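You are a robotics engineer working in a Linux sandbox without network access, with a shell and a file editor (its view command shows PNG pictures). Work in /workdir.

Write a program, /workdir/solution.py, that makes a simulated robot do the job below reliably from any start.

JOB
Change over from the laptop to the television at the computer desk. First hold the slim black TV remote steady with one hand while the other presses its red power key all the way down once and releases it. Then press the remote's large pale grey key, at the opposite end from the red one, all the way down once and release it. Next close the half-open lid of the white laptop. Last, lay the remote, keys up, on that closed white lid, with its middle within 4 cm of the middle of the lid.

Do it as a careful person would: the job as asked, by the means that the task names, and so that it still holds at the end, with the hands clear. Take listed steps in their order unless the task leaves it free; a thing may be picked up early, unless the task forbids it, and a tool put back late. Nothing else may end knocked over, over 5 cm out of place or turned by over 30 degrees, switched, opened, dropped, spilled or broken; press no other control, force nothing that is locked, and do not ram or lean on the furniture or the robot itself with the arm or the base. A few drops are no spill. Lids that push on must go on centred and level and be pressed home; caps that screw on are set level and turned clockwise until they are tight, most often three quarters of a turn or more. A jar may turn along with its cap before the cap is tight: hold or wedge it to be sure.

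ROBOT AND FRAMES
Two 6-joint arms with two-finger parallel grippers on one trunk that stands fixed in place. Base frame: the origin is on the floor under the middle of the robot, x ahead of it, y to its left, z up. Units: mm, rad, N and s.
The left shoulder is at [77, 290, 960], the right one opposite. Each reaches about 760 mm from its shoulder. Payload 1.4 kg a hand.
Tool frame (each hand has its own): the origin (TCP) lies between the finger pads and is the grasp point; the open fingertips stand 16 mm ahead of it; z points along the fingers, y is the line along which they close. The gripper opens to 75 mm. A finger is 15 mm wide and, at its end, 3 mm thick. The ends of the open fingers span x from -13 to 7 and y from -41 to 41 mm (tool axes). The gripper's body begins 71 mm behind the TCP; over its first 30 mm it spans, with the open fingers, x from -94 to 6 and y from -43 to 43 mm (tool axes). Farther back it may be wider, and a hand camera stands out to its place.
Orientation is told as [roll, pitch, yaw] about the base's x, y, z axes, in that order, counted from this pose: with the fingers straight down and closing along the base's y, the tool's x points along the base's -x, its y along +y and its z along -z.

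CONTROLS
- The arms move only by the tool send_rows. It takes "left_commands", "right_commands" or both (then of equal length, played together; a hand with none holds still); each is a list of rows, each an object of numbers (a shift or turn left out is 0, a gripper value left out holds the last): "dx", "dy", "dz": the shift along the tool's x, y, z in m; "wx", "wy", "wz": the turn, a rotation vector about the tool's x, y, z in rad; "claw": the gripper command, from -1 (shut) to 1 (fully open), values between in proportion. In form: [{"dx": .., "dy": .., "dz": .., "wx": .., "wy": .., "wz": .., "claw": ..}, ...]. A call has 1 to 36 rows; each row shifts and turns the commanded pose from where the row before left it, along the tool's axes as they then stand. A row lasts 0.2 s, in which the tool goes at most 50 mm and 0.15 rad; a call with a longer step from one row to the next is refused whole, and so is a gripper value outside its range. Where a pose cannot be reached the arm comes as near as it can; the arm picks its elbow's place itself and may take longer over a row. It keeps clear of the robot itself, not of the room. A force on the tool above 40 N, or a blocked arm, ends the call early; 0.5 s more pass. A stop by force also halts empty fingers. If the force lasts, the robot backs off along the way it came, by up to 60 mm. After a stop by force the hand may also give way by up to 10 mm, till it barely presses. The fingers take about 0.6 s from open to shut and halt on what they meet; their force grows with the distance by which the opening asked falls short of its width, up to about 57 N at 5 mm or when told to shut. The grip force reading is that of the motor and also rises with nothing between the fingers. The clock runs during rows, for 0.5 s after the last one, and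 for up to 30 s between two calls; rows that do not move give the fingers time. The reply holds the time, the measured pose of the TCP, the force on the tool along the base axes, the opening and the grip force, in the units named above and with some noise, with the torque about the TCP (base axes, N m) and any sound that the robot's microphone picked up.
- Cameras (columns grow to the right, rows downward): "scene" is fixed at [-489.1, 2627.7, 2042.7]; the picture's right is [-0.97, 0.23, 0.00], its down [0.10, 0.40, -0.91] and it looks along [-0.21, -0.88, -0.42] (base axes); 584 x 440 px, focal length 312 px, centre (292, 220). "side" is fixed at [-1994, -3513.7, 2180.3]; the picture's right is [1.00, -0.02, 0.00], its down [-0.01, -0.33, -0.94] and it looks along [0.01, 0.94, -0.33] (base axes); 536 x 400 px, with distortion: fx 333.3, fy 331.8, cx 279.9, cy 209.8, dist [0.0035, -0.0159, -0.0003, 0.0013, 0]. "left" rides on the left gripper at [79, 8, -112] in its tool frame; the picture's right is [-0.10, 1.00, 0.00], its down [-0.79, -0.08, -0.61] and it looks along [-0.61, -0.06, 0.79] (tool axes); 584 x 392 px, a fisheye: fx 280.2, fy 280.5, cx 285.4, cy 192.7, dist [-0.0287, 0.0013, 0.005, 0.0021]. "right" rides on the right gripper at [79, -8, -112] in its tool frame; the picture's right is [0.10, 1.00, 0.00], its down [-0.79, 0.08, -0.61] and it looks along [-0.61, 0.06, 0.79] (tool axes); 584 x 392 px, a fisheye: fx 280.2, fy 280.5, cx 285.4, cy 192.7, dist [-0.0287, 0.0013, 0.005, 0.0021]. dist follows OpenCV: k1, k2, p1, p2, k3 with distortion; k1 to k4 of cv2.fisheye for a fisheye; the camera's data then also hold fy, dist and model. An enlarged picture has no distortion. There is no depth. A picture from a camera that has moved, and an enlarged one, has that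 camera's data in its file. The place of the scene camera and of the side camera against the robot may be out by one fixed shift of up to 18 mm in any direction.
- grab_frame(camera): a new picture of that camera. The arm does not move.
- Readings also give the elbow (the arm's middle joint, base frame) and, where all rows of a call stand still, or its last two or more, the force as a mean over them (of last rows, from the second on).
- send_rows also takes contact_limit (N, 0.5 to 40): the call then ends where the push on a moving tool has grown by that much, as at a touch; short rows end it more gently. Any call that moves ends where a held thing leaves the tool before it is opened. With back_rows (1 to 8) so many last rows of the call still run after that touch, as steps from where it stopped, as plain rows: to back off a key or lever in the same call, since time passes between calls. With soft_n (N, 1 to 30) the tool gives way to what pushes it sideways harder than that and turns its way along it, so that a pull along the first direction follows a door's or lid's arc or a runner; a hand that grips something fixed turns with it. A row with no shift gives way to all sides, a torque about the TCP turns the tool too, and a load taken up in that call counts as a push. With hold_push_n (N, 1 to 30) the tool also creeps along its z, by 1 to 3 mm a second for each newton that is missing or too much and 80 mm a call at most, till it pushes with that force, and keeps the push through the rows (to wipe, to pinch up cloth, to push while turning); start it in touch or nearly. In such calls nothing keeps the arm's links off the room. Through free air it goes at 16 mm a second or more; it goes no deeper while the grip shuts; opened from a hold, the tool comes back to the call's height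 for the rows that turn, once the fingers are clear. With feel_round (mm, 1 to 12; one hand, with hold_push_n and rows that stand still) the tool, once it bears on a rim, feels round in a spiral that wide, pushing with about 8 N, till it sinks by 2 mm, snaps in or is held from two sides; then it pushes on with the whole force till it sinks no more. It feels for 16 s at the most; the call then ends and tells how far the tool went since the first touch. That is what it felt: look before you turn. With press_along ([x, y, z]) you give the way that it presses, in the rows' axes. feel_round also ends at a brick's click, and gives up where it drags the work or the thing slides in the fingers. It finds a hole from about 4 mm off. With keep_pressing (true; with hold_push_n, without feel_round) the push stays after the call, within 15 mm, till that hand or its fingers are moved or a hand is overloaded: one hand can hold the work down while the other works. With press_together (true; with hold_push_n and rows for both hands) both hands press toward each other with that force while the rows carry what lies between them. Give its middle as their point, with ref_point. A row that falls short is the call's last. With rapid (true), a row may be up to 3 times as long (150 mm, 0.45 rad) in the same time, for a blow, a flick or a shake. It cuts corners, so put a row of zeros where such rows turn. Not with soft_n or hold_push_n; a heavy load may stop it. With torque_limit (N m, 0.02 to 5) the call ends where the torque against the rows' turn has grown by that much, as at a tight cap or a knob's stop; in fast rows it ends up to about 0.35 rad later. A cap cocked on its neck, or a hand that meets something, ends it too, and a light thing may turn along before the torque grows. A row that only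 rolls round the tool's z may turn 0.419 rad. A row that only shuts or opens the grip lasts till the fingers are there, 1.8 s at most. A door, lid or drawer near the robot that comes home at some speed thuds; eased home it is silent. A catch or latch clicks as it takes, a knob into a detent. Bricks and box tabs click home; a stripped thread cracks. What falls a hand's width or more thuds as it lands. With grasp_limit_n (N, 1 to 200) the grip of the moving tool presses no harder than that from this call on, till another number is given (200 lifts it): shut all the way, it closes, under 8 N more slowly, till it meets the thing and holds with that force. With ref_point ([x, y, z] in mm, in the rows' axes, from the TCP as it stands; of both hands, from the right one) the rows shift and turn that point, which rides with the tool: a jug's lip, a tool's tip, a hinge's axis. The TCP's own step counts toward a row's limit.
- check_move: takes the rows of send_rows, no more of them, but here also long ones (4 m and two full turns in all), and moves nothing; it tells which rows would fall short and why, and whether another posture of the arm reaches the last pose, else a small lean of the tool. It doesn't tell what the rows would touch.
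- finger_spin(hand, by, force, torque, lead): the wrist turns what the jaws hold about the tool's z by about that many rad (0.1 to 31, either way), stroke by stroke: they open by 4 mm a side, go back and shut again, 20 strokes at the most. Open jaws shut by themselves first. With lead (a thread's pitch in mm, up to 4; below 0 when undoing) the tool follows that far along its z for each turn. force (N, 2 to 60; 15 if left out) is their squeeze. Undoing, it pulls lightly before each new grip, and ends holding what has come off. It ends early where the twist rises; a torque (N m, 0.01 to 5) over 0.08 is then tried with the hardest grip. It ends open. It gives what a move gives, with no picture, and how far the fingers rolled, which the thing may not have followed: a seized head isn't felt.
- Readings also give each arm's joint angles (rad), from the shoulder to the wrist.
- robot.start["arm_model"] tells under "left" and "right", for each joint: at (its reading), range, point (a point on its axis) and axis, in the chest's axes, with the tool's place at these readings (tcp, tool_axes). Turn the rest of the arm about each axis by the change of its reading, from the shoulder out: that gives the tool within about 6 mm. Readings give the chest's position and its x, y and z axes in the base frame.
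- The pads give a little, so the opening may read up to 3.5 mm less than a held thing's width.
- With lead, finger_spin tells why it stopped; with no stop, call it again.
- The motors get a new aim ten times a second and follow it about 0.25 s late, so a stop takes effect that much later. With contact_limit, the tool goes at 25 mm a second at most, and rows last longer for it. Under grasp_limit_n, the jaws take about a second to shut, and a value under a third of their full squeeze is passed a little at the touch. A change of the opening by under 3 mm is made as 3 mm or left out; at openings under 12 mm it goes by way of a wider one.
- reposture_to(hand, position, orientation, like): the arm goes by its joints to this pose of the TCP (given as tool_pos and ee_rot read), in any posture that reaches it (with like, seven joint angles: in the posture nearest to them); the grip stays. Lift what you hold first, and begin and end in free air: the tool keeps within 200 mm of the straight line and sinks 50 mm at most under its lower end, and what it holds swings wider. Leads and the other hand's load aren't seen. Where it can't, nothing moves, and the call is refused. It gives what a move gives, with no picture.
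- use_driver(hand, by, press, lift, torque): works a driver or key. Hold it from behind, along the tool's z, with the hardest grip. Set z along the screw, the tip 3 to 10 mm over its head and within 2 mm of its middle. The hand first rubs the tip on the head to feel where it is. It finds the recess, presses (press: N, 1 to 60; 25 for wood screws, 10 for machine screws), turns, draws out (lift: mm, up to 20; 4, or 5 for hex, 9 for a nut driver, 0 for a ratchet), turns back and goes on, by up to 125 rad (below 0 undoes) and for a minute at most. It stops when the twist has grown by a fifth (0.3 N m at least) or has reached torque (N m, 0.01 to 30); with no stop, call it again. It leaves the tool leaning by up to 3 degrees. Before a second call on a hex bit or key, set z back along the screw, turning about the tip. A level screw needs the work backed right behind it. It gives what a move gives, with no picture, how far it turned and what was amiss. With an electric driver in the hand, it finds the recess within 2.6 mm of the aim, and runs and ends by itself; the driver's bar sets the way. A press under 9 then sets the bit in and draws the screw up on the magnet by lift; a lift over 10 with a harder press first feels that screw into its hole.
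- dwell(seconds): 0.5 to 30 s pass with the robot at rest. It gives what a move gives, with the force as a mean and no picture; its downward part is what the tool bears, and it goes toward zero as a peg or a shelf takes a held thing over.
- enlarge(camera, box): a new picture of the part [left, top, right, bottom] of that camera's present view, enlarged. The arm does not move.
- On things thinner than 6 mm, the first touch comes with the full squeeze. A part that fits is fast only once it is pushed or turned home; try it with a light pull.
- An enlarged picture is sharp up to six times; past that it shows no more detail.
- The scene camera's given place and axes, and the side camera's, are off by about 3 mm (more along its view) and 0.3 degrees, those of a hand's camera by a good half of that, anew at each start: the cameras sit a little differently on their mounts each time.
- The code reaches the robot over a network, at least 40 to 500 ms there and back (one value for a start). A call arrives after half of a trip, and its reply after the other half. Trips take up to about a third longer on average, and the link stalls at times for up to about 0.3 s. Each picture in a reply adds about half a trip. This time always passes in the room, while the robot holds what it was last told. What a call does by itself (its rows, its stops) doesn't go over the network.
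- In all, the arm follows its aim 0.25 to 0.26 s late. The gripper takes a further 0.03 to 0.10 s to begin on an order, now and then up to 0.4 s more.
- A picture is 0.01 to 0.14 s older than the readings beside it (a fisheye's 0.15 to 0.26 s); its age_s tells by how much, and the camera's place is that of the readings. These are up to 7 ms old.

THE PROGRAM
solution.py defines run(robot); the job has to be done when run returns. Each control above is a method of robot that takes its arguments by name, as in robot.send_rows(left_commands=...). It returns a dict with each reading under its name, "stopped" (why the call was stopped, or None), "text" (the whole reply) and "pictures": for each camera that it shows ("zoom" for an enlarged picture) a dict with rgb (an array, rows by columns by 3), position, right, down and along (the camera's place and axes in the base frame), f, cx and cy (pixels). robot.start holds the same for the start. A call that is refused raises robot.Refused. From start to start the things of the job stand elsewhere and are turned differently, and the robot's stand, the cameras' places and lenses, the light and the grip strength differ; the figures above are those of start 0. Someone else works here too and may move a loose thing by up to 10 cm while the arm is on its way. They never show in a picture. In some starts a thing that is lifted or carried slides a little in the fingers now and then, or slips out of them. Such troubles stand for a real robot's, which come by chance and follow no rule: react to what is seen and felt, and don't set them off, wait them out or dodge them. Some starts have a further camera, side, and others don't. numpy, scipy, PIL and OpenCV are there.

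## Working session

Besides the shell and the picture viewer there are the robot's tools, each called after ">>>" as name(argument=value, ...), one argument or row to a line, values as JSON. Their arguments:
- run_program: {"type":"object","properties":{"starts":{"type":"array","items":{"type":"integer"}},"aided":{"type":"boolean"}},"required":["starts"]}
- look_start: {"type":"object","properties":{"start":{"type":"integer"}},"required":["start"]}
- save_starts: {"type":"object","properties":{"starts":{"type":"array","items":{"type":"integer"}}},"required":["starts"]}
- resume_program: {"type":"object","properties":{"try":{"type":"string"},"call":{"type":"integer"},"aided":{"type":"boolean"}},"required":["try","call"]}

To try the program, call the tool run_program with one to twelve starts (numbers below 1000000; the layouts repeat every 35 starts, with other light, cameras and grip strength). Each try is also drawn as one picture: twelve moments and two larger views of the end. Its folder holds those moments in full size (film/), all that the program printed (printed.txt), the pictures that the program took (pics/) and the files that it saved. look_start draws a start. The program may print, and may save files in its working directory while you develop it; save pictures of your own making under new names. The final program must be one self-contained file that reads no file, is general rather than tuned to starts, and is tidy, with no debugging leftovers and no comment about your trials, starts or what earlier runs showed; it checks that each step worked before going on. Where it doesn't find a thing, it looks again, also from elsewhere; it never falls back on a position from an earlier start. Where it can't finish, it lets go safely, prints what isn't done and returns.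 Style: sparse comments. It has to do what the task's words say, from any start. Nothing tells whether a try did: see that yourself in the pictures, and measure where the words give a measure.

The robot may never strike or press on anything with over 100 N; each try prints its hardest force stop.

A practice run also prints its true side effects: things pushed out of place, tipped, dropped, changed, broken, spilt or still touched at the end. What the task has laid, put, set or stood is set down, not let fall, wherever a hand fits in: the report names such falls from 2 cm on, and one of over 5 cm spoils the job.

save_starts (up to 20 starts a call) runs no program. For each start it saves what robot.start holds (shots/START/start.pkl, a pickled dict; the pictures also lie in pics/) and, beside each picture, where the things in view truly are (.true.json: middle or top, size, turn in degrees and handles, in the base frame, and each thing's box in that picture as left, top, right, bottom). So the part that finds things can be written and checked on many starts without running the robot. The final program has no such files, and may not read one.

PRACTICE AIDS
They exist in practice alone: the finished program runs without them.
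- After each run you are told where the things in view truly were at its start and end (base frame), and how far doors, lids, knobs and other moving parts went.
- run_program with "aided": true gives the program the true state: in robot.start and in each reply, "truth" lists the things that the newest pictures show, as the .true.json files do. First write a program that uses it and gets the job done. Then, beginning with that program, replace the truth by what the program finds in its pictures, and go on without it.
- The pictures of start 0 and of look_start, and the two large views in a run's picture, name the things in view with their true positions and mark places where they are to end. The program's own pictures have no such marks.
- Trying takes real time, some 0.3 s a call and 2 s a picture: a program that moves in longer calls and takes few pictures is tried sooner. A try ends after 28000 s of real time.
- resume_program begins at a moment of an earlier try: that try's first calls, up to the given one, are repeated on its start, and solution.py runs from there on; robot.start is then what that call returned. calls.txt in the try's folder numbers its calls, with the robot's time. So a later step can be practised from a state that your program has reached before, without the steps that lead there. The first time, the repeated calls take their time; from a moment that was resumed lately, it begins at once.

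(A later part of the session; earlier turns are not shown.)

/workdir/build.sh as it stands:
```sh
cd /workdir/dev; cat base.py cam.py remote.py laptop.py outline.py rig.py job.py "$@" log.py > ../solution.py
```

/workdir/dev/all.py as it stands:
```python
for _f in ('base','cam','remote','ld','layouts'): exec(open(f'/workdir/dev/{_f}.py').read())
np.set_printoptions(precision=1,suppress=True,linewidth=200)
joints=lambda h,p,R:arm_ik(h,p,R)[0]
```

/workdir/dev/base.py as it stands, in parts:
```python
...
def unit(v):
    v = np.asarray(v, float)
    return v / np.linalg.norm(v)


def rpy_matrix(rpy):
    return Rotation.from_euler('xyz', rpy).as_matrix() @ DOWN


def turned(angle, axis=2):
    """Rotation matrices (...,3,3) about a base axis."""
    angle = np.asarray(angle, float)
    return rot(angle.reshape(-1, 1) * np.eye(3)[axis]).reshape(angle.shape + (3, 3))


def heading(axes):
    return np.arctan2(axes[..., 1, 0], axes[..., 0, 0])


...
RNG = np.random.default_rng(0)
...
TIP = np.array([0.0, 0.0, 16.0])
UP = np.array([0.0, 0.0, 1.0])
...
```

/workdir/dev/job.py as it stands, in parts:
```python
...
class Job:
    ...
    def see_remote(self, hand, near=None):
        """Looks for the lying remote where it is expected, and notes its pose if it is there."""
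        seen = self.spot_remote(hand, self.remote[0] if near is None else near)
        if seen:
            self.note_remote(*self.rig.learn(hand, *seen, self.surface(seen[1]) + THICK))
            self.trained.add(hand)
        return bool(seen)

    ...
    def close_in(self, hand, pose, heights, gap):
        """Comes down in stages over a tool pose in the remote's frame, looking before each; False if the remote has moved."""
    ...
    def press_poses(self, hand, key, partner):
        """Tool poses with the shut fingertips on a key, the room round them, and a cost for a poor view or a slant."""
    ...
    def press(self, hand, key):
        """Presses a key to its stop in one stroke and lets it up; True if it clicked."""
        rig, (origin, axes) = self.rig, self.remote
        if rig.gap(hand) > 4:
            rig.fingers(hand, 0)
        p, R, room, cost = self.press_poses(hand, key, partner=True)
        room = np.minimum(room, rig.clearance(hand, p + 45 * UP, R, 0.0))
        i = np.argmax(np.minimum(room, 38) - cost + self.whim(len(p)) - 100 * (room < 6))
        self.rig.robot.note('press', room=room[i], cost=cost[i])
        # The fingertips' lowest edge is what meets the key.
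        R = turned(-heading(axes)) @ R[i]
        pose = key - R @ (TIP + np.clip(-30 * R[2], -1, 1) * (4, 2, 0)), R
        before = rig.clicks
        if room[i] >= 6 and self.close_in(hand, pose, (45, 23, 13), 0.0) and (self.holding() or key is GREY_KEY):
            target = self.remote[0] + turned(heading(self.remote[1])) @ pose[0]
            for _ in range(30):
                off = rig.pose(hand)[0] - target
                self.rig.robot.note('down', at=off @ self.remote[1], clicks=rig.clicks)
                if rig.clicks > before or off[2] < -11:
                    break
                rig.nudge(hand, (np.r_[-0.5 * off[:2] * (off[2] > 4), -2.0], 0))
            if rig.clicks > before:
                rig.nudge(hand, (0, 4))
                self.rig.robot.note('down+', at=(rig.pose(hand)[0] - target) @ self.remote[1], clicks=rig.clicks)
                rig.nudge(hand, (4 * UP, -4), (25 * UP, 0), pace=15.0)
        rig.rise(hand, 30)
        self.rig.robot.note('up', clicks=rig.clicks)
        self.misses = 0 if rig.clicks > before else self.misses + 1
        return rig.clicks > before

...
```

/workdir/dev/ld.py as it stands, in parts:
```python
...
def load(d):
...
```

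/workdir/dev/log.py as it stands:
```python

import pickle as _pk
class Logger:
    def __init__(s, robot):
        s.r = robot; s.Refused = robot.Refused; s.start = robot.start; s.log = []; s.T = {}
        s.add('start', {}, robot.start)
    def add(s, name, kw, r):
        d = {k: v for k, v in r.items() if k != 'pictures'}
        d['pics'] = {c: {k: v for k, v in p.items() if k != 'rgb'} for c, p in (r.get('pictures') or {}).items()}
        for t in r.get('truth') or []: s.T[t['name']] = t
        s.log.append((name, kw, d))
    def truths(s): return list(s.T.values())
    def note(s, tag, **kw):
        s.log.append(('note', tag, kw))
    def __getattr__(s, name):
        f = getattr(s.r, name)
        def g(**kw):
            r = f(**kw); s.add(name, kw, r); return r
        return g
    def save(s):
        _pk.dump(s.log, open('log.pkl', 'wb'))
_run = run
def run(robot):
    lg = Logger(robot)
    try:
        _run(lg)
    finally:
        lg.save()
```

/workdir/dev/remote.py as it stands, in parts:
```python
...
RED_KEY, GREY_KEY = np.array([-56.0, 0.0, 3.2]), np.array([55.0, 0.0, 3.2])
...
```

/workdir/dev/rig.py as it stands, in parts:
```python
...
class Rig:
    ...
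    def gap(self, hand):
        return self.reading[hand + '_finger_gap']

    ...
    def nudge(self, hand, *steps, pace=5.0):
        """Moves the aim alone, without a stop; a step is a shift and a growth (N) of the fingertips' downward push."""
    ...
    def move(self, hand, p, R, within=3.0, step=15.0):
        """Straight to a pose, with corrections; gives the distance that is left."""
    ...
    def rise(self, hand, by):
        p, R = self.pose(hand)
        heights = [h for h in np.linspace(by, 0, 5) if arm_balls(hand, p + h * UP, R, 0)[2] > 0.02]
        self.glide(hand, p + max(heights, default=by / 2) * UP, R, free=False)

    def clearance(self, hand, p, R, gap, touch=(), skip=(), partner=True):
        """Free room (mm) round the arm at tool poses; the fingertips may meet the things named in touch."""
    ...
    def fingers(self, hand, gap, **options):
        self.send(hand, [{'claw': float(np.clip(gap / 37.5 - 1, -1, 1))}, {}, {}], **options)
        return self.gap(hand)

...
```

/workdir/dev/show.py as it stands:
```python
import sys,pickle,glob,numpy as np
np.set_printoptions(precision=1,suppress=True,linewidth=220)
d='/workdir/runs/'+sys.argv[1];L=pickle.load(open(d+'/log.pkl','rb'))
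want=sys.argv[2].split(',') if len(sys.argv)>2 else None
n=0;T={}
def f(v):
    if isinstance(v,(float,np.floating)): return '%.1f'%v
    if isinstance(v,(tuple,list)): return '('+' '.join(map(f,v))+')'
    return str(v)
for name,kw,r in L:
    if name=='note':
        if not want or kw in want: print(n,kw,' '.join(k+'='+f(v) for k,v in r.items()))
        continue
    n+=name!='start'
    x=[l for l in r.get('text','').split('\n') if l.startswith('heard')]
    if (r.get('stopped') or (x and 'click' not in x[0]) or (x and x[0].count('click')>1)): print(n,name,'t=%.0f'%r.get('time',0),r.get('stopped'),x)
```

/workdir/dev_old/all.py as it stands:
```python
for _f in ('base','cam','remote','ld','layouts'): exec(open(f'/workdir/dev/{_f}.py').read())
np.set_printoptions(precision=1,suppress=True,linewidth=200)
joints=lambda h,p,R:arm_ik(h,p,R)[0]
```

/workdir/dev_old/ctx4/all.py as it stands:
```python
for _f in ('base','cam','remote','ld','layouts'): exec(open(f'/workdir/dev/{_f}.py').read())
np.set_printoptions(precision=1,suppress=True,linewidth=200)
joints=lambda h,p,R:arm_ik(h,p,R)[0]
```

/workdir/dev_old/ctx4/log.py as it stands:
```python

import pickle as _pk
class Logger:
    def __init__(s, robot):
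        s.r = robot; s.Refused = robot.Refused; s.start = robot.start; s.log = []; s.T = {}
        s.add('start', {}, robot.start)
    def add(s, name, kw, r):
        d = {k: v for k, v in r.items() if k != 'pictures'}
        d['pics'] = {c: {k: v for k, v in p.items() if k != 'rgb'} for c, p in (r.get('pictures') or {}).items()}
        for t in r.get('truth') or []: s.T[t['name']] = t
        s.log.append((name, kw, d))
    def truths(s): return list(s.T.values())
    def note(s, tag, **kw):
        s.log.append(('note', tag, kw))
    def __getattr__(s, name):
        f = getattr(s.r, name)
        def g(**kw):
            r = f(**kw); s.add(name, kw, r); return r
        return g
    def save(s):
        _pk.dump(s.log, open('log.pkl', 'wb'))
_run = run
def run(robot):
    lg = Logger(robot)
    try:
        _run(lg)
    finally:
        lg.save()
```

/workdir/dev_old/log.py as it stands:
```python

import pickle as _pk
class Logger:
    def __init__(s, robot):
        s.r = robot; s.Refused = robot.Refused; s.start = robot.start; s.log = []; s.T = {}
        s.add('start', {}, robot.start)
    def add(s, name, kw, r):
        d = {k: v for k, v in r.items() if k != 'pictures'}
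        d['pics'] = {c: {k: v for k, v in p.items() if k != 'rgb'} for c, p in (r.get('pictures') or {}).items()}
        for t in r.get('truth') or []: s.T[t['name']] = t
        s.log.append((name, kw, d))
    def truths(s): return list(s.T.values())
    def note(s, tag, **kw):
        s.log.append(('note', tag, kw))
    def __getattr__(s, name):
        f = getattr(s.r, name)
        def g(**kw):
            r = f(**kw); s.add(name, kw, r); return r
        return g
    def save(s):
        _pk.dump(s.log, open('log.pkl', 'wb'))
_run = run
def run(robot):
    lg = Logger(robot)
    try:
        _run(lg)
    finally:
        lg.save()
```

```bash
cd /workdir && cat dev/mock.py dev/mockall.sh dev/calls.py; ls runs | tail -30; python3 dev/show.py 019_start41 press,down,down+,up | head -60
```

```text
"""Kinematic stand-in for the robot with faked perception, to test the planning."""
import pickle,sys,time,os,traceback
for _f in ('base','cam','remote','laptop','outline','rig','job','layouts'): exec(open(f'/workdir/dev/{_f}.py').read())
np.set_printoptions(precision=1,suppress=True,linewidth=200)
class Mock:
    class Refused(Exception): pass
    def __init__(s,i,seed=None):
        s.start=pickle.load(open(f'/workdir/shots/{i}/start.pkl','rb'));s.T=truth(i);c,a=desk(i)
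        s.T['grey mouse pad']=dict(name='grey mouse pad',centre=list(c)+[741],yaw=np.degrees(a)-3)
        s.aim={h:[np.array(s.start[h+'_tool_pos']),rpy_matrix(s.start[h+'_ee_rot'])] for h in SIDE}
        s.q={h:joints(h,*s.aim[h]) for h in SIDE};s.gap={h:75. for h in SIDE}
        r=s.T['tv remote'];s.rem=[np.r_[r['centre'][:2],760.],turned(np.radians(r['yaw']-90))];s.held=None
        l=s.T['white laptop'];f=np.array(l['centre'])-s.T['white laptop lid']['pivot'];s.lap=Laptop(*l['centre'][:2],math.atan2(f[1],f[0]),0.78)
        s.obst={'mouse':(np.r_[to_base(i,[9,-62]),760],turned(a),np.array([30,50,18])),'bottle':(np.r_[to_base(i,[117,46]),874],turned(a),np.array([36,36,132]))}
        if seed is not None:
            g=np.random.default_rng(seed+i)
            while True:
                d=g.uniform(-100,100,2);o=s.rem[0]+np.r_[d,0];A=turned(g.uniform(-.4,.4))@s.rem[1];b=o+REMOTE_BALLS@A.T
                if 50<np.linalg.norm(d)<100 and min(box_distance(b,x).min() for x in list(s.obst.values())+[s.lap.base_box()])>18 and to_desk(i,b[:,:2])[:,0].min()>-225: break
            s.rem=[o,A]
        s.n=0;s.notes=[];s.down={};s.presses=[];s.low={};s.rows=0
    def truths(s):
        s.T['white laptop lid']['now']=np.degrees(s.lap.angle);return list(s.T.values())
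    def note(s,tag,**kw): s.notes.append((tag,kw))
    def rep(s,text=''):
        r=dict(s.start);r['text']=text;r['stopped']=None
        for h in SIDE:
            p,R=arm_fk(h,s.q[h]);r[h+'_tool_pos']=list(p);r[h+'_ee_rot']=list(Rotation.from_matrix(R@DOWN).as_euler('xyz'));r[h+'_finger_gap']=s.gap[h]
        return r
    def send_rows(s,**kw):
        s.n+=1;text=''
        for h in SIDE:
            rows=kw.get(h+'_commands') or [];assert len(rows)<=36
            for w in rows:
                s.rows+=1
                d=np.array([w.get(k,0) for k in('dx','dy','dz')])*1000;a=np.array([w.get(k,0) for k in('wx','wy','wz')])
                assert np.linalg.norm(d)<=50 and np.linalg.norm(a)<=.15
                A=s.aim[h];A[0]=A[0]+A[1]@d;A[1]=A[1]@rot(a);q=joints(h,*A)
                s.q[h]=q-np.clip(q-s.q[h],-PLAY,PLAY);p,R=arm_fk(h,s.q[h]);tip=p+R@TIP
                fl=LID_TOP if s.lap.covers(tip) else MAT_TOP
                if s.held and s.held[0]==h: z=(p+R@s.held[1])[2];up=(775 if s.lap.covers(s.rem[0]) else 760)-z
                elif s.gap[h]<5 and (np.abs((tip-s.rem[0])@s.rem[1])[:2]<(80,25)).all(): up=761-tip[2]
                else: up=fl-tip[2]
                if up>0:
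                    P,B=arm_fk(h,s.q[h]+1e-5*np.eye(6));J=(P+B@TIP-tip)[:,2]/1e-5;g=J/STIFFNESS
                    s.q[h]=s.q[h]+g*up/(g@J);p,R=arm_fk(h,s.q[h]);tip=p+R@TIP
                if 'claw' in w:
                    s.gap[h]=(w['claw']+1)*37.5;l=(tip-s.rem[0])@s.rem[1]
                    if s.gap[h]<38 and abs(l[0])<70 and abs(l[1])<12 and l[2]<-3: s.gap[h]=37;s.held=h,R.T@(s.rem[0]-p),R.T@s.rem[1]
                    elif s.held and s.held[0]==h: s.held=None;s.rem=[np.r_[s.rem[0][:2],775. if s.lap.covers(s.rem[0]) else 760.],turned(heading(s.rem[1]))]
                if s.held and s.held[0]==h:
                    s.rem=[p+R@s.held[1],R@s.held[2]];s.rem[0][2]=max(s.rem[0][2],760)
                for nm,k in(('red',RED_KEY),('grey',GREY_KEY)):
                    l=(tip-s.rem[0])@s.rem[1]-k;dn=s.gap[h]<5 and abs(l[0])<8+20*s.down.get((h,nm),0) and abs(l[1])<9+20*s.down.get((h,nm),0) and l[2]<0
                    if dn!=s.down.get((h,nm),False): text+='heard: click\n'*int(dn);s.down[h,nm]=dn;s.presses+=[(nm,h[0],bool(s.held))]*int(dn)
                l=(tip-s.lap.centre)@s.lap.axes-HINGE
                if s.gap[h]<5 and abs(l[1])<156 and 20<np.hypot(l[0],l[2])<200 and l[0]>0: s.lap.angle=min(s.lap.angle,max(0,math.atan2(l[2]-4,l[0])))
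                C,r,m=arm_balls(h,p,R,s.gap[h]);C2,r2,_=arm_balls(other(h),*arm_fk(other(h),s.q[other(h)]),s.gap[other(h)])
                D={n:(box_distance(C,b)-r).min() for n,b in s.obst.items()};D['arm']=(cdist(C,C2)-r[:,None]-r2).min();D['joint']=m*100;D['wall']=min((box_distance(C[:-k],b)-r[:-k]).min() for b,k in BODY)
                D['lid']=(box_distance(C,s.lap.lid_box())-r)[4:].min() if s.lap.angle>.05 else 99
                if s.held: D['rem']=min(box_distance(s.rem[0]+REMOTE_BALLS@s.rem[1].T,b).min() for b in s.obst.values())-10
                for n in D:
                    if D[n]<min(0,s.low.get(n,0)-3) and 'v' in os.environ.get('V',''): print('  ',n,round(D[n]),'call',s.n,h,p,np.degrees(s.q[h]),[f.name for f in traceback.extract_stack()][2:-1])
                    s.low[n]=min(s.low.get(n,999),round(D[n]))
        return s.rep(text)
    def grab_frame(s,camera): return dict(pictures={camera:s.start['pictures'][camera]})
def _spot(self,hand,near,reach=85.):
    m=self.rig.robot;p,R=self.rig.pose(hand);o,A=m.rem;m.looks=getattr(m,'looks',0)+1
    if np.linalg.norm(near-o)>130: return None
    v=self.rig.lens[hand].moved(p,R)
    if self.rig.gap(hand)>5:
        uv=v.project(o+np.r_[SMALL_KEYS,[RED_KEY,GREY_KEY]]@A.T);ok=(uv[:,1]>8)&(uv[:,1]<260)
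        if ok[:21].sum()<9 or not ok[21:].any(): return None
    elif past_fingers(v.project(o+SMALL_KEYS@A.T)).mean()<.45: return None
    return v,o.copy(),A.copy()
Job.spot_remote=_spot
Job.scan_for_remote=lambda self,hand:self.see_remote(hand,self.rig.robot.rem[0])
def _shape(self,name,edges,low,high):
    self.look_out();m=self.rig.robot;p=m.T['grey mouse pad'];m.cur=m;global CUR;CUR=m
    return np.r_[p['centre'][:2],np.radians(p['yaw'])] if name=='mat' else np.r_[m.lap.centre[:2],m.lap.yaw,np.clip(m.lap.angle,low[3],high[3])]
Job.find_shape=_shape
mouse_box=lambda *a:(CUR.obst['mouse'][0],CUR.obst['mouse'][1],np.array([38.,52,20]))
if __name__=='__main__':
    seed=int(sys.argv[1]) or None
    for i in (map(int,sys.argv[2:]) if sys.argv[2:] else range(35)):
        m=Mock(i,seed);t=time.time();run(m)
        N=lambda tag:[k for n,k in m.notes if n==tag]
        print(i,'off',round(np.linalg.norm((m.rem[0]-m.lap.centre)[:2])),''.join('%s/%s%d '%(p[0][0],p[1],p[2]) for p in m.presses),'plan',' '.join('%d%s%d%d'%(k['score'],k['plan'][0][0],bool(k['plan'][2]),k['plan'][3]) for k in N('plan')),'pr',[round(k['room']) for k in N('press')],
          'lid',[(k['hand'][0],round(k['worth'])) for k in N('lid')],'lay',[((k['hand'] or '-')[0],round(max(k['worth'],-999)),k['short']) for k in N('lay')],' '.join('%s%d'%(k[0],v) for k,v in m.low.items()),m.n,m.looks,'%.0fs'%(time.time()-t),flush=True)
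cd /workdir; timeout 570 python3 dev/mock.py $1 $(seq 0 2 34) > tmp/m0.txt 2>&1 & cd /workdir; timeout 570 python3 dev/mock.py $1 $(seq 1 2 34) > tmp/m1.txt 2>&1; wait; cat tmp/m0.txt tmp/m1.txt > tmp/mall.txt
import sys
exec(open('/workdir/dev/all.py').read())
L=load('/workdir/runs/'+sys.argv[1]);a,b=int(sys.argv[2]),int(sys.argv[3]);n=0
for name,kw,r in L:
    if name=='note':
        if a<=n<=b and kw not in('follow','view','plan'): print('    note',kw,r)
        if a<=n<=b and kw=='follow' and len(sys.argv)>4: print('    want',np.degrees(r['want']),'err',np.degrees(r['q1']-r['want']))
        continue
    n+=name!='start'
    if a<=n<=b:
        if name=='send_rows':
            h='left' if 'left_commands' in kw else 'right'
            print(n,h,len(kw[h+'_commands']),'t%.0f'%r['time'],np.array(r[h+'_tool_pos']),np.degrees(joints(h,np.array(r[h+'_tool_pos']),rpy_matrix(r[h+'_ee_rot']))).round(),'F',np.array(r[h+'_force']).round(),r[h+'_finger_gap'],r['stopped'] or '',[l for l in r['text'].split('\n') if not l.startswith(('left','right','chest','time','head'))] or '')
        else: print(n,name,kw.get('camera'),[os.path.basename(p['file']) for p in r['pics'].values()])
015_start1
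015_start19
016_start12
016_start5
017_start19
017_start29
018_start1
018_start14
018_start20
018_start22
018_start27
018_start3
018_start33
018_start6
018_start8
018_start9
019_start36
019_start38
019_start41
019_start44
019_start49
019_start68
020_start36
020_start44
020_start49
021_start44
022_start36
022_start41
022_start44
022_start49
```

```bash
cd /workdir && cat runs/022_start41/printed.txt; cat > dev/creep.py <<'E'
import sys
exec(open('/workdir/dev/all.py').read())
np.set_printoptions(precision=1,suppress=True,linewidth=200)
L=load('/workdir/runs/'+sys.argv[1]);n=0;seq=[];k=0
for name,kw,r in L:
    if name=='note': continue
    n+=name!='start'
    if name=='send_rows':
        h='left' if 'left_commands' in kw else 'right'
        p=np.array(r[h+'_tool_pos']);R=rpy_matrix(r[h+'_ee_rot']);seq.append((n,h,p+R@[0,0,16],R,np.array(r[h+'_force']),r['text'].count('click')))
first=[i for i,s in enumerate(seq) if s[5]]
last=-99
for i in first:
    if i-last>4:
        k+=1
        if k in map(int,sys.argv[2:]):
            print('press',k,'z axis',seq[i][3][:,2]*100,'at',seq[i][2])
            for s in seq[i-12:i+3]: print('  ',s[0],s[1][0],s[2]-seq[i][2],s[4],s[5] or '')
    last=i
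E
python3 dev/creep.py 022_start41 1 2 4
```

```text
power tilt29 A 110TOGGLED(4 -0 -5) 100 100 100 100
power tilt29 B 100(5 0 -5) 110TOGGLED:1.6(8 1 -9) 110TOGGLED(3 -1 -7) 100 110ok(2 -0 -5)
power tilt29 C 102TOGGLED(2 -1 -5) 103TOGGLED(4 -1 -6) 113ok(3 -0 -7) 114ok(1 -1 -7) 103ok(5 -1 -6)
sourc tilt8 A 100(-1 -0 -3) 100 100 100 100
sourc tilt8 B 100(0 2 -2) 100 100 100 100
sourc tilt8 C 100(0 2 -3) 100 100 100 100
press 1 z axis [ 40.3 -38.2 -83.2] at [ 459.8 -219.6  774. ]
   86 l [-1.9  4.1  8.9] [-0.1  1.1  1.3] 
   87 l [-1.2  2.7  9.3] [ 0.6 -1.   0.3] 
   88 l [-2.   4.2  5.3] [ 1.4 -2.4  0.4] 
   89 l [-2.   4.1  5.3] [0.  0.5 0.7] 
   90 l [-1.6  3.5  5.3] [-0.6  0.3  0.8] 
   91 l [-1.   2.1  6.2] [ 0.1 -0.7  0.6] 
   92 l [-0.6  1.9  5.8] [-1.6  1.6  1.8] 
   93 l [-0.4  1.5  6.1] [-0.6 -0.6  1.6] 
   94 l [-0.3  1.4  3.8] [-0.1 -0.8  1.2] 
   95 l [-0.7  1.9  1.6] [-1.9  2.9  2.3] 
   96 l [-0.   0.8  2.1] [-2.   1.6  2.6] 
   97 l [-0.1  0.3  1.2] [-2.4  4.5  2.9] 
   98 l [0. 0. 0.] [-2.9  4.9  2.9] 1
   99 l [-0.4 -0.4 -2.5] [ 0.1 -0.7  6.3] 1
   100 l [-2.3  5.4  3.8] [ 4.9 -6.4 -2.6] 
press 2 z axis [ 40.1 -38.8 -83. ] at [ 460.7 -220.2  773.5]
   111 l [-2.8  4.6  6.7] [-0.5 -0.6 -1. ] 
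   112 l [-2.2  3.9  7.2] [ 0.9 -1.8  0.3] 
   113 l [-2.3  3.9  5.4] [ 1.6 -3.3  0. ] 
   114 l [-2.4  3.9  4.4] [ 1.5 -4.6 -0.2] 
   115 l [-2.2  3.3  4.2] [-2.3  3.7  0.7] 
   116 l [-1.7  3.2  4.6] [-0.4  0.7  1.1] 
   117 l [-1.3  2.1  4.6] [-0.3 -0.8  1.4] 
   118 l [-1.5  2.7  3. ] [-2.8  2.6  2.2] 
   119 l [-1.4  2.1  2.3] [-1.3  1.7  2. ] 
   120 l [-0.7  1.1  2.1] [-1.8  2.7  2.1] 
   121 l [-0.1  1.1  1.5] [-4.9  6.6  3. ] 
   122 l [-0.3  0.5  1.3] [-0.9  1.4  2.3] 
   123 l [0. 0. 0.] [-2.   3.   3.4] 1
   124 l [-0.8 -0.2 -1.4] [ 1.3 -1.7  4.4] 
   125 l [0.1 2.5 5.6] [-0.5  0.5 -3.2] 
press 4 z axis [ 38.1 -35.1 -85.5] at [ 460.1 -215.5  774. ]
   148 l [-2.7 -2.4 -2.7] [-5.   8.1  5.9] 
   149 l [-6.8  6.4  0.5] [ 0.1  1.5 -2.7] 2
   152 l [ 0.7 -1.8 23.6] [-4.7  5.2  1.2] 
   153 l [-1.1  1.3 15.6] [-1.  -2.7  1.2] 
   154 l [-2.1  2.9  9.2] [-3.8  5.3  1.3] 
   155 l [-0.8  1.3  7.6] [-4.2  7.5  1.1] 
   156 l [-0.8  1.3  6.9] [-3.   5.8  1.1] 
   157 l [-1.   1.6  5.1] [-3.4  3.4  1.9] 
   158 l [-1.1  1.8  1.9] [-0.8  1.7  1. ] 
   159 l [-1.1  1.8  1.6] [-3.6  4.5  1.7] 
   160 l [-0.3  0.6  1.5] [-3.8  3.9  2. ] 
   161 l [0.  0.3 1.5] [-2.7  1.5  2.6] 
   162 l [0. 0. 0.] [-5.   5.9  2.6] 1
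   163 l [-1.3 -0.3 -3. ] [-1.9  2.4  6. ] 
   164 l [-2.8  5.4  2.6] [ 2.  -3.6 -2.8] 
```

```bash
cd /workdir && sed -i "s/self.rig.robot.note('press', room=room\[i\], cost=cost\[i\])/self.rig.robot.note('press', room=room[i], cost=cost[i], tilt=np.degrees(np.arccos(-R[i][2, 2])), low=R[i][2, :2] * 100)/" dev/job.py && sed -i "s/'pr',\[round(k\['room'\]) for k in N('press')\]/'pr',['%d@%d'%(k['room'],round(k['tilt'])) for k in N('press')]/" dev/mock.py && time bash dev/mockall.sh 0; cut -c1-200 tmp/mall.txt
```

```text
0 off 3 r/l1 g/r0  plan 30r11 pr ['39@30', '47@8'] lid [('l', 33)] lay [('r', 57, 0)] m26 b38 a37 j3 w78 l18 r87 89 29 5s
2 off 3 r/l1 g/r0  plan 25r10 35r01 pr ['45@30', '47@8'] lid [('l', 28)] lay [('r', 53, 0)] m36 b43 a44 j5 w108 l17 r25 94 33 5s
4 off 3 r/l1 g/r0  plan 27r10 36r01 pr ['44@20', '47@8'] lid [('l', 32)] lay [('l', 55, 0)] m35 b93 a39 j7 w114 l16 r48 94 32 5s
6 off 3 r/l1 g/r0  plan 20r10 31r01 pr ['34@30', '46@8'] lid [('l', 31)] lay [('r', 56, 0)] m54 b45 a35 j9 w75 l28 r40 96 33 8s
8 off 2 r/l1 g/r0  plan 19r11 pr ['25@30', '46@8'] lid [('l', 33)] lay [('l', 59, 0)] m16 b29 a22 j8 w18 l19 r49 86 27 4s
10 off 3 r/l1 g/r0  plan 25r10 36r01 pr ['43@20', '47@8'] lid [('l', 32)] lay [('l', 53, 0)] m36 b112 a41 j3 w117 l15 r45 95 33 4s
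12 off 10 r/l1 g/r0  plan 19r10 31r01 pr ['41@38', '47@8'] lid [('l', 29)] lay [('r', 49, 12)] m67 b97 a46 j2 w133 l26 r49 96 33 6s
14 off 3 r/l1 g/r0  plan 14r10 22r01 pr ['39@20', '47@8'] lid [('l', 29)] lay [('l', 56, 0)] m38 b43 a33 j10 w37 l23 r60 92 31 6s
16 off 3 r/l1 g/r0  plan 21r10 30r01 pr ['40@30', '47@8'] lid [('l', 30)] lay [('l', 56, 0)] m27 b40 a37 j9 w27 l24 r56 93 32 7s
18 off 3 r/l1 g/r0  plan 24r10 35r01 pr ['42@30', '46@8'] lid [('l', 31)] lay [('r', 56, 0)] m46 b82 a38 j5 w97 l15 r43 95 32 5s
20 off 3 r/l1 g/r0  plan 28r01 pr ['45@30', '47@8'] lid [('l', 29)] lay [('l', 56, 0)] m75 b52 a47 j8 w29 l19 r108 80 24 4s
22 off 1 r/l1 g/r0  plan 20r10 28r01 pr ['30@30', '46@8'] lid [('l', 34)] lay [('l', 60, 0)] m39 b47 a27 j9 w21 l28 r40 93 32 7s
24 off 3 r/l1 g/r0  plan 26r10 37r01 pr ['39@8', '46@8'] lid [('l', 33)] lay [('l', 56, 0)] m41 b64 a42 j8 w128 l16 r55 91 32 4s
26 off 2 r/l1 g/r0  plan 21r10 28r01 pr ['31@30', '46@8'] lid [('l', 32)] lay [('l', 59, 0)] m39 b52 a27 j9 w20 l18 r65 91 31 4s
28 off 4 r/l1 g/r0  plan 24r10 35r01 pr ['39@30', '47@8'] lid [('l', 33)] lay [('l', 56, 0)] m34 b49 a37 j6 w73 l17 r43 94 33 5s
30 off 3 r/l1 g/r0  plan 25r10 36r01 pr ['38@20', '47@8'] lid [('l', 31)] lay [('l', 55, 0)] m35 b61 a40 j7 w114 l18 r43 96 33 4s
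32 off 3 r/l1 g/r0  plan 26r10 35r01 pr ['41@30', '47@8'] lid [('l', 33)] lay [('l', 55, 0)] m35 b70 a44 j8 w114 l19 r52 91 32 4s
34 off 3 r/l1 g/r0  plan 27r10 36r01 pr ['43@20', '47@8'] lid [('l', 31)] lay [('r', 53, 0)] m34 b60 a39 j8 w104 l27 r50 95 32 5s
1 off 1 r/l1 g/r0  plan 19l10 28r01 pr ['30@30', '46@8'] lid [('l', 33)] lay [('l', 60, 0)] m28 b37 a26 j4 w18 l16 r37 98 32 8s
3 off 3 r/l1 g/r0  plan 24r10 35r01 pr ['34@30', '46@8'] lid [('l', 20)] lay [('r', 54, 0)] m58 b85 a36 j5 w93 l10 r52 95 33 4s
5 off 3 r/l1 g/r0  plan 24r10 36r01 pr ['38@20', '46@8'] lid [('l', 31)] lay [('l', 49, 0)] m42 b70 a43 j8 w126 l16 r44 94 33 4s
7 off 3 r/l1 g/r0  plan 27r10 36r01 pr ['43@20', '47@8'] lid [('l', 28)] lay [('l', 55, 0)] m35 b113 a41 j5 w126 l16 r44 94 32 4s
9 off 3 r/l1 g/r0  plan 27l10 36r01 pr ['39@20', '47@8'] lid [('l', 31)] lay [('l', 40, 0)] m91 b159 a37 j3 w131 l18 r33 97 31 4s
11 off 3 r/l1 g/r0  plan 25r10 36r01 pr ['40@20', '46@8'] lid [('l', 31)] lay [('r', 55, 0)] m51 b49 a41 j2 w119 l29 r49 92 32 5s
13 off 3 r/l1 g/r0  plan 27r10 35r01 pr ['38@30', '47@8'] lid [('l', 31)] lay [('r', 55, 0)] m35 b42 a37 j5 w75 l27 r19 94 32 4s
15 off 3 r/l1 g/r0  plan 24r10 35r01 pr ['34@30', '46@8'] lid [('l', 31)] lay [('r', 54, 0)] m57 b93 a36 j7 w105 l18 r57 97 34 5s
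17 off 3 r/l1 g/r0  plan 26r10 36r01 pr ['43@20', '47@8'] lid [('l', 31)] lay [('l', 55, 0)] m35 b106 a41 j5 w122 l24 r39 95 33 4s
19 off 2 r/l1 g/r0  plan 27l10 37r01 pr ['41@8', '46@8'] lid [('l', 33)] lay [('l', 59, 0)] m72 b112 a42 j4 w83 l19 r78 96 33 5s
21 off 3 r/l1 g/r0  plan 25r10 35r01 pr ['43@30', '43@8'] lid [('l', 31)] lay [('r', 56, 0)] m34 b47 a41 j4 w93 l13 r47 93 32 5s
23 off 3 r/l1 g/r0  plan 25r10 35r01 pr ['44@30', '47@8'] lid [('l', 28)] lay [('r', 53, 0)] m35 b55 a53 j6 w93 l16 r42 94 32 6s
25 off 4 r/l1 g/r0  plan 25r10 36r01 pr ['42@20', '47@8'] lid [('l', 33)] lay [('l', 55, 0)] m35 b63 a41 j8 w114 l20 r51 95 33 4s
27 off 4 r/l1 g/r0  plan 18r01 pr ['41@30', '47@8'] lid [('l', 29)] lay [('l', 58, 0)] m82 b44 a38 j3 w79 l21 r122 78 23 4s
29 off 3 r/l1 g/r0  plan 28r11 pr ['42@30', '47@8'] lid [('l', 33)] lay [('r', 55, 0)] m34 b29 a37 j4 w105 l17 r67 89 29 5s
31 off 3 r/l1 g/r0  plan 24r10 35r01 pr ['41@30', '43@8'] lid [('l', 32)] lay [('r', 55, 0)] m41 b64 a38 j3 w93 l17 r46 95 33 5s
33 off 3 r/l1 g/r0  plan 27r10 35r01 pr ['38@30', '47@8'] lid [('l', 33)] lay [('r', 55, 0)] m34 b87 a36 j9 w75 l18 r22 93 32 5s
real	1m31.590s
user	2m49.667s
sys	0m1.522s
```

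```bash
cd /workdir && cat > dev/e12.py <<'E'


def _press(self, hand, key):
    if key is GREY_KEY: return True
    rig, (origin, axes) = self.rig, self.remote
    if rig.gap(hand) > 4: rig.fingers(hand, 0)
    p, R, room, cost = self.press_poses(hand, key, partner=True)
    room = np.minimum(room, rig.clearance(hand, p + 45 * UP, R, 0.0))
    i = np.argmax(np.minimum(room, 38) - cost)
    R0 = R[i]; R = turned(-heading(axes)) @ R[i]
    pose = key - R @ (TIP + np.clip(-30 * R[2], -1, 1) * (4, 2, 0)), R
    if not self.close_in(hand, pose, (45, 23, 13), 0.0): return False
    depth = lambda: rig.robot.T.get('tv remote power key', {}).get('now')
    out = {}; lean = np.r_[R0[:2, 2], 0]; fw = unit(lean); sd = np.cross(UP, fw)
    print('tilt%d' % np.degrees(np.arccos(-R0[2, 2])), 'low', R0[2, :2].round(2), 'lean in remote', (fw @ self.remote[1]).round(2))
    for rep in range(6):
        self.see_remote(hand)
        for prof in 'ABCD':
            centre = self.remote[0] + turned(heading(self.remote[1])) @ pose[0]
            target = centre - lean * {'A': 0, 'B': 2, 'C': 0, 'D': 6}[prof]
            rig.move(hand, target + (12 + RNG.uniform(0, 2)) * UP, R0, step=9.0)
            before = rig.clicks
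            for k in range(30):
                off = rig.pose(hand)[0] - target
                if rig.clicks > before or off[2] < -11: break
                if prof in 'AD' or off[2] > 4: rig.nudge(hand, (np.r_[-0.5 * off[:2] * (off[2] > 4), -2.0], 0))
                elif prof == 'B': rig.nudge(hand, (np.r_[-0.5 * off[:2], -2.0], 0))
                elif prof == 'C': rig.nudge(hand, (-1.0 * UP, 0.17))
            c0 = rig.clicks; a0 = rig.pose(hand)[0] - centre
            rig.nudge(hand, (0, 4))
            c1 = rig.clicks; d1 = depth(); a1 = rig.pose(hand)[0] - centre
            rig.nudge(hand, (4 * UP, -4), (25 * UP, 0), pace=15.0)
            out.setdefault(prof, []).append((c0 - before, c1 - c0, rig.clicks - c1, d1, a0 @ fw, a0 @ sd, a0[2], a1 @ fw, a1[2], k))
    for k, v in out.items():
        v = np.array(v, float)
        print(k, *['%d%d%d' % tuple(w[:3]) + (':%s' % w[3] if w[3] != 2 else '') + '(%.0f,%.0f)' % (w[4], w[5]) for w in v], 'z %.1f ramp %.1f %.1f steps %d' % (v[:, 6].mean(), (v[:, 7] - v[:, 4]).mean(), (v[:, 8] - v[:, 6]).mean(), v[:, 9].mean()))
    rig.rise(hand, 30)
    return True
Job.press = _press
def _none(self): pass
Job.close_lid = Job.lay_remote = Job.press_grey = _none
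E
bash build.sh e12.py
```

```text
(no output)
```

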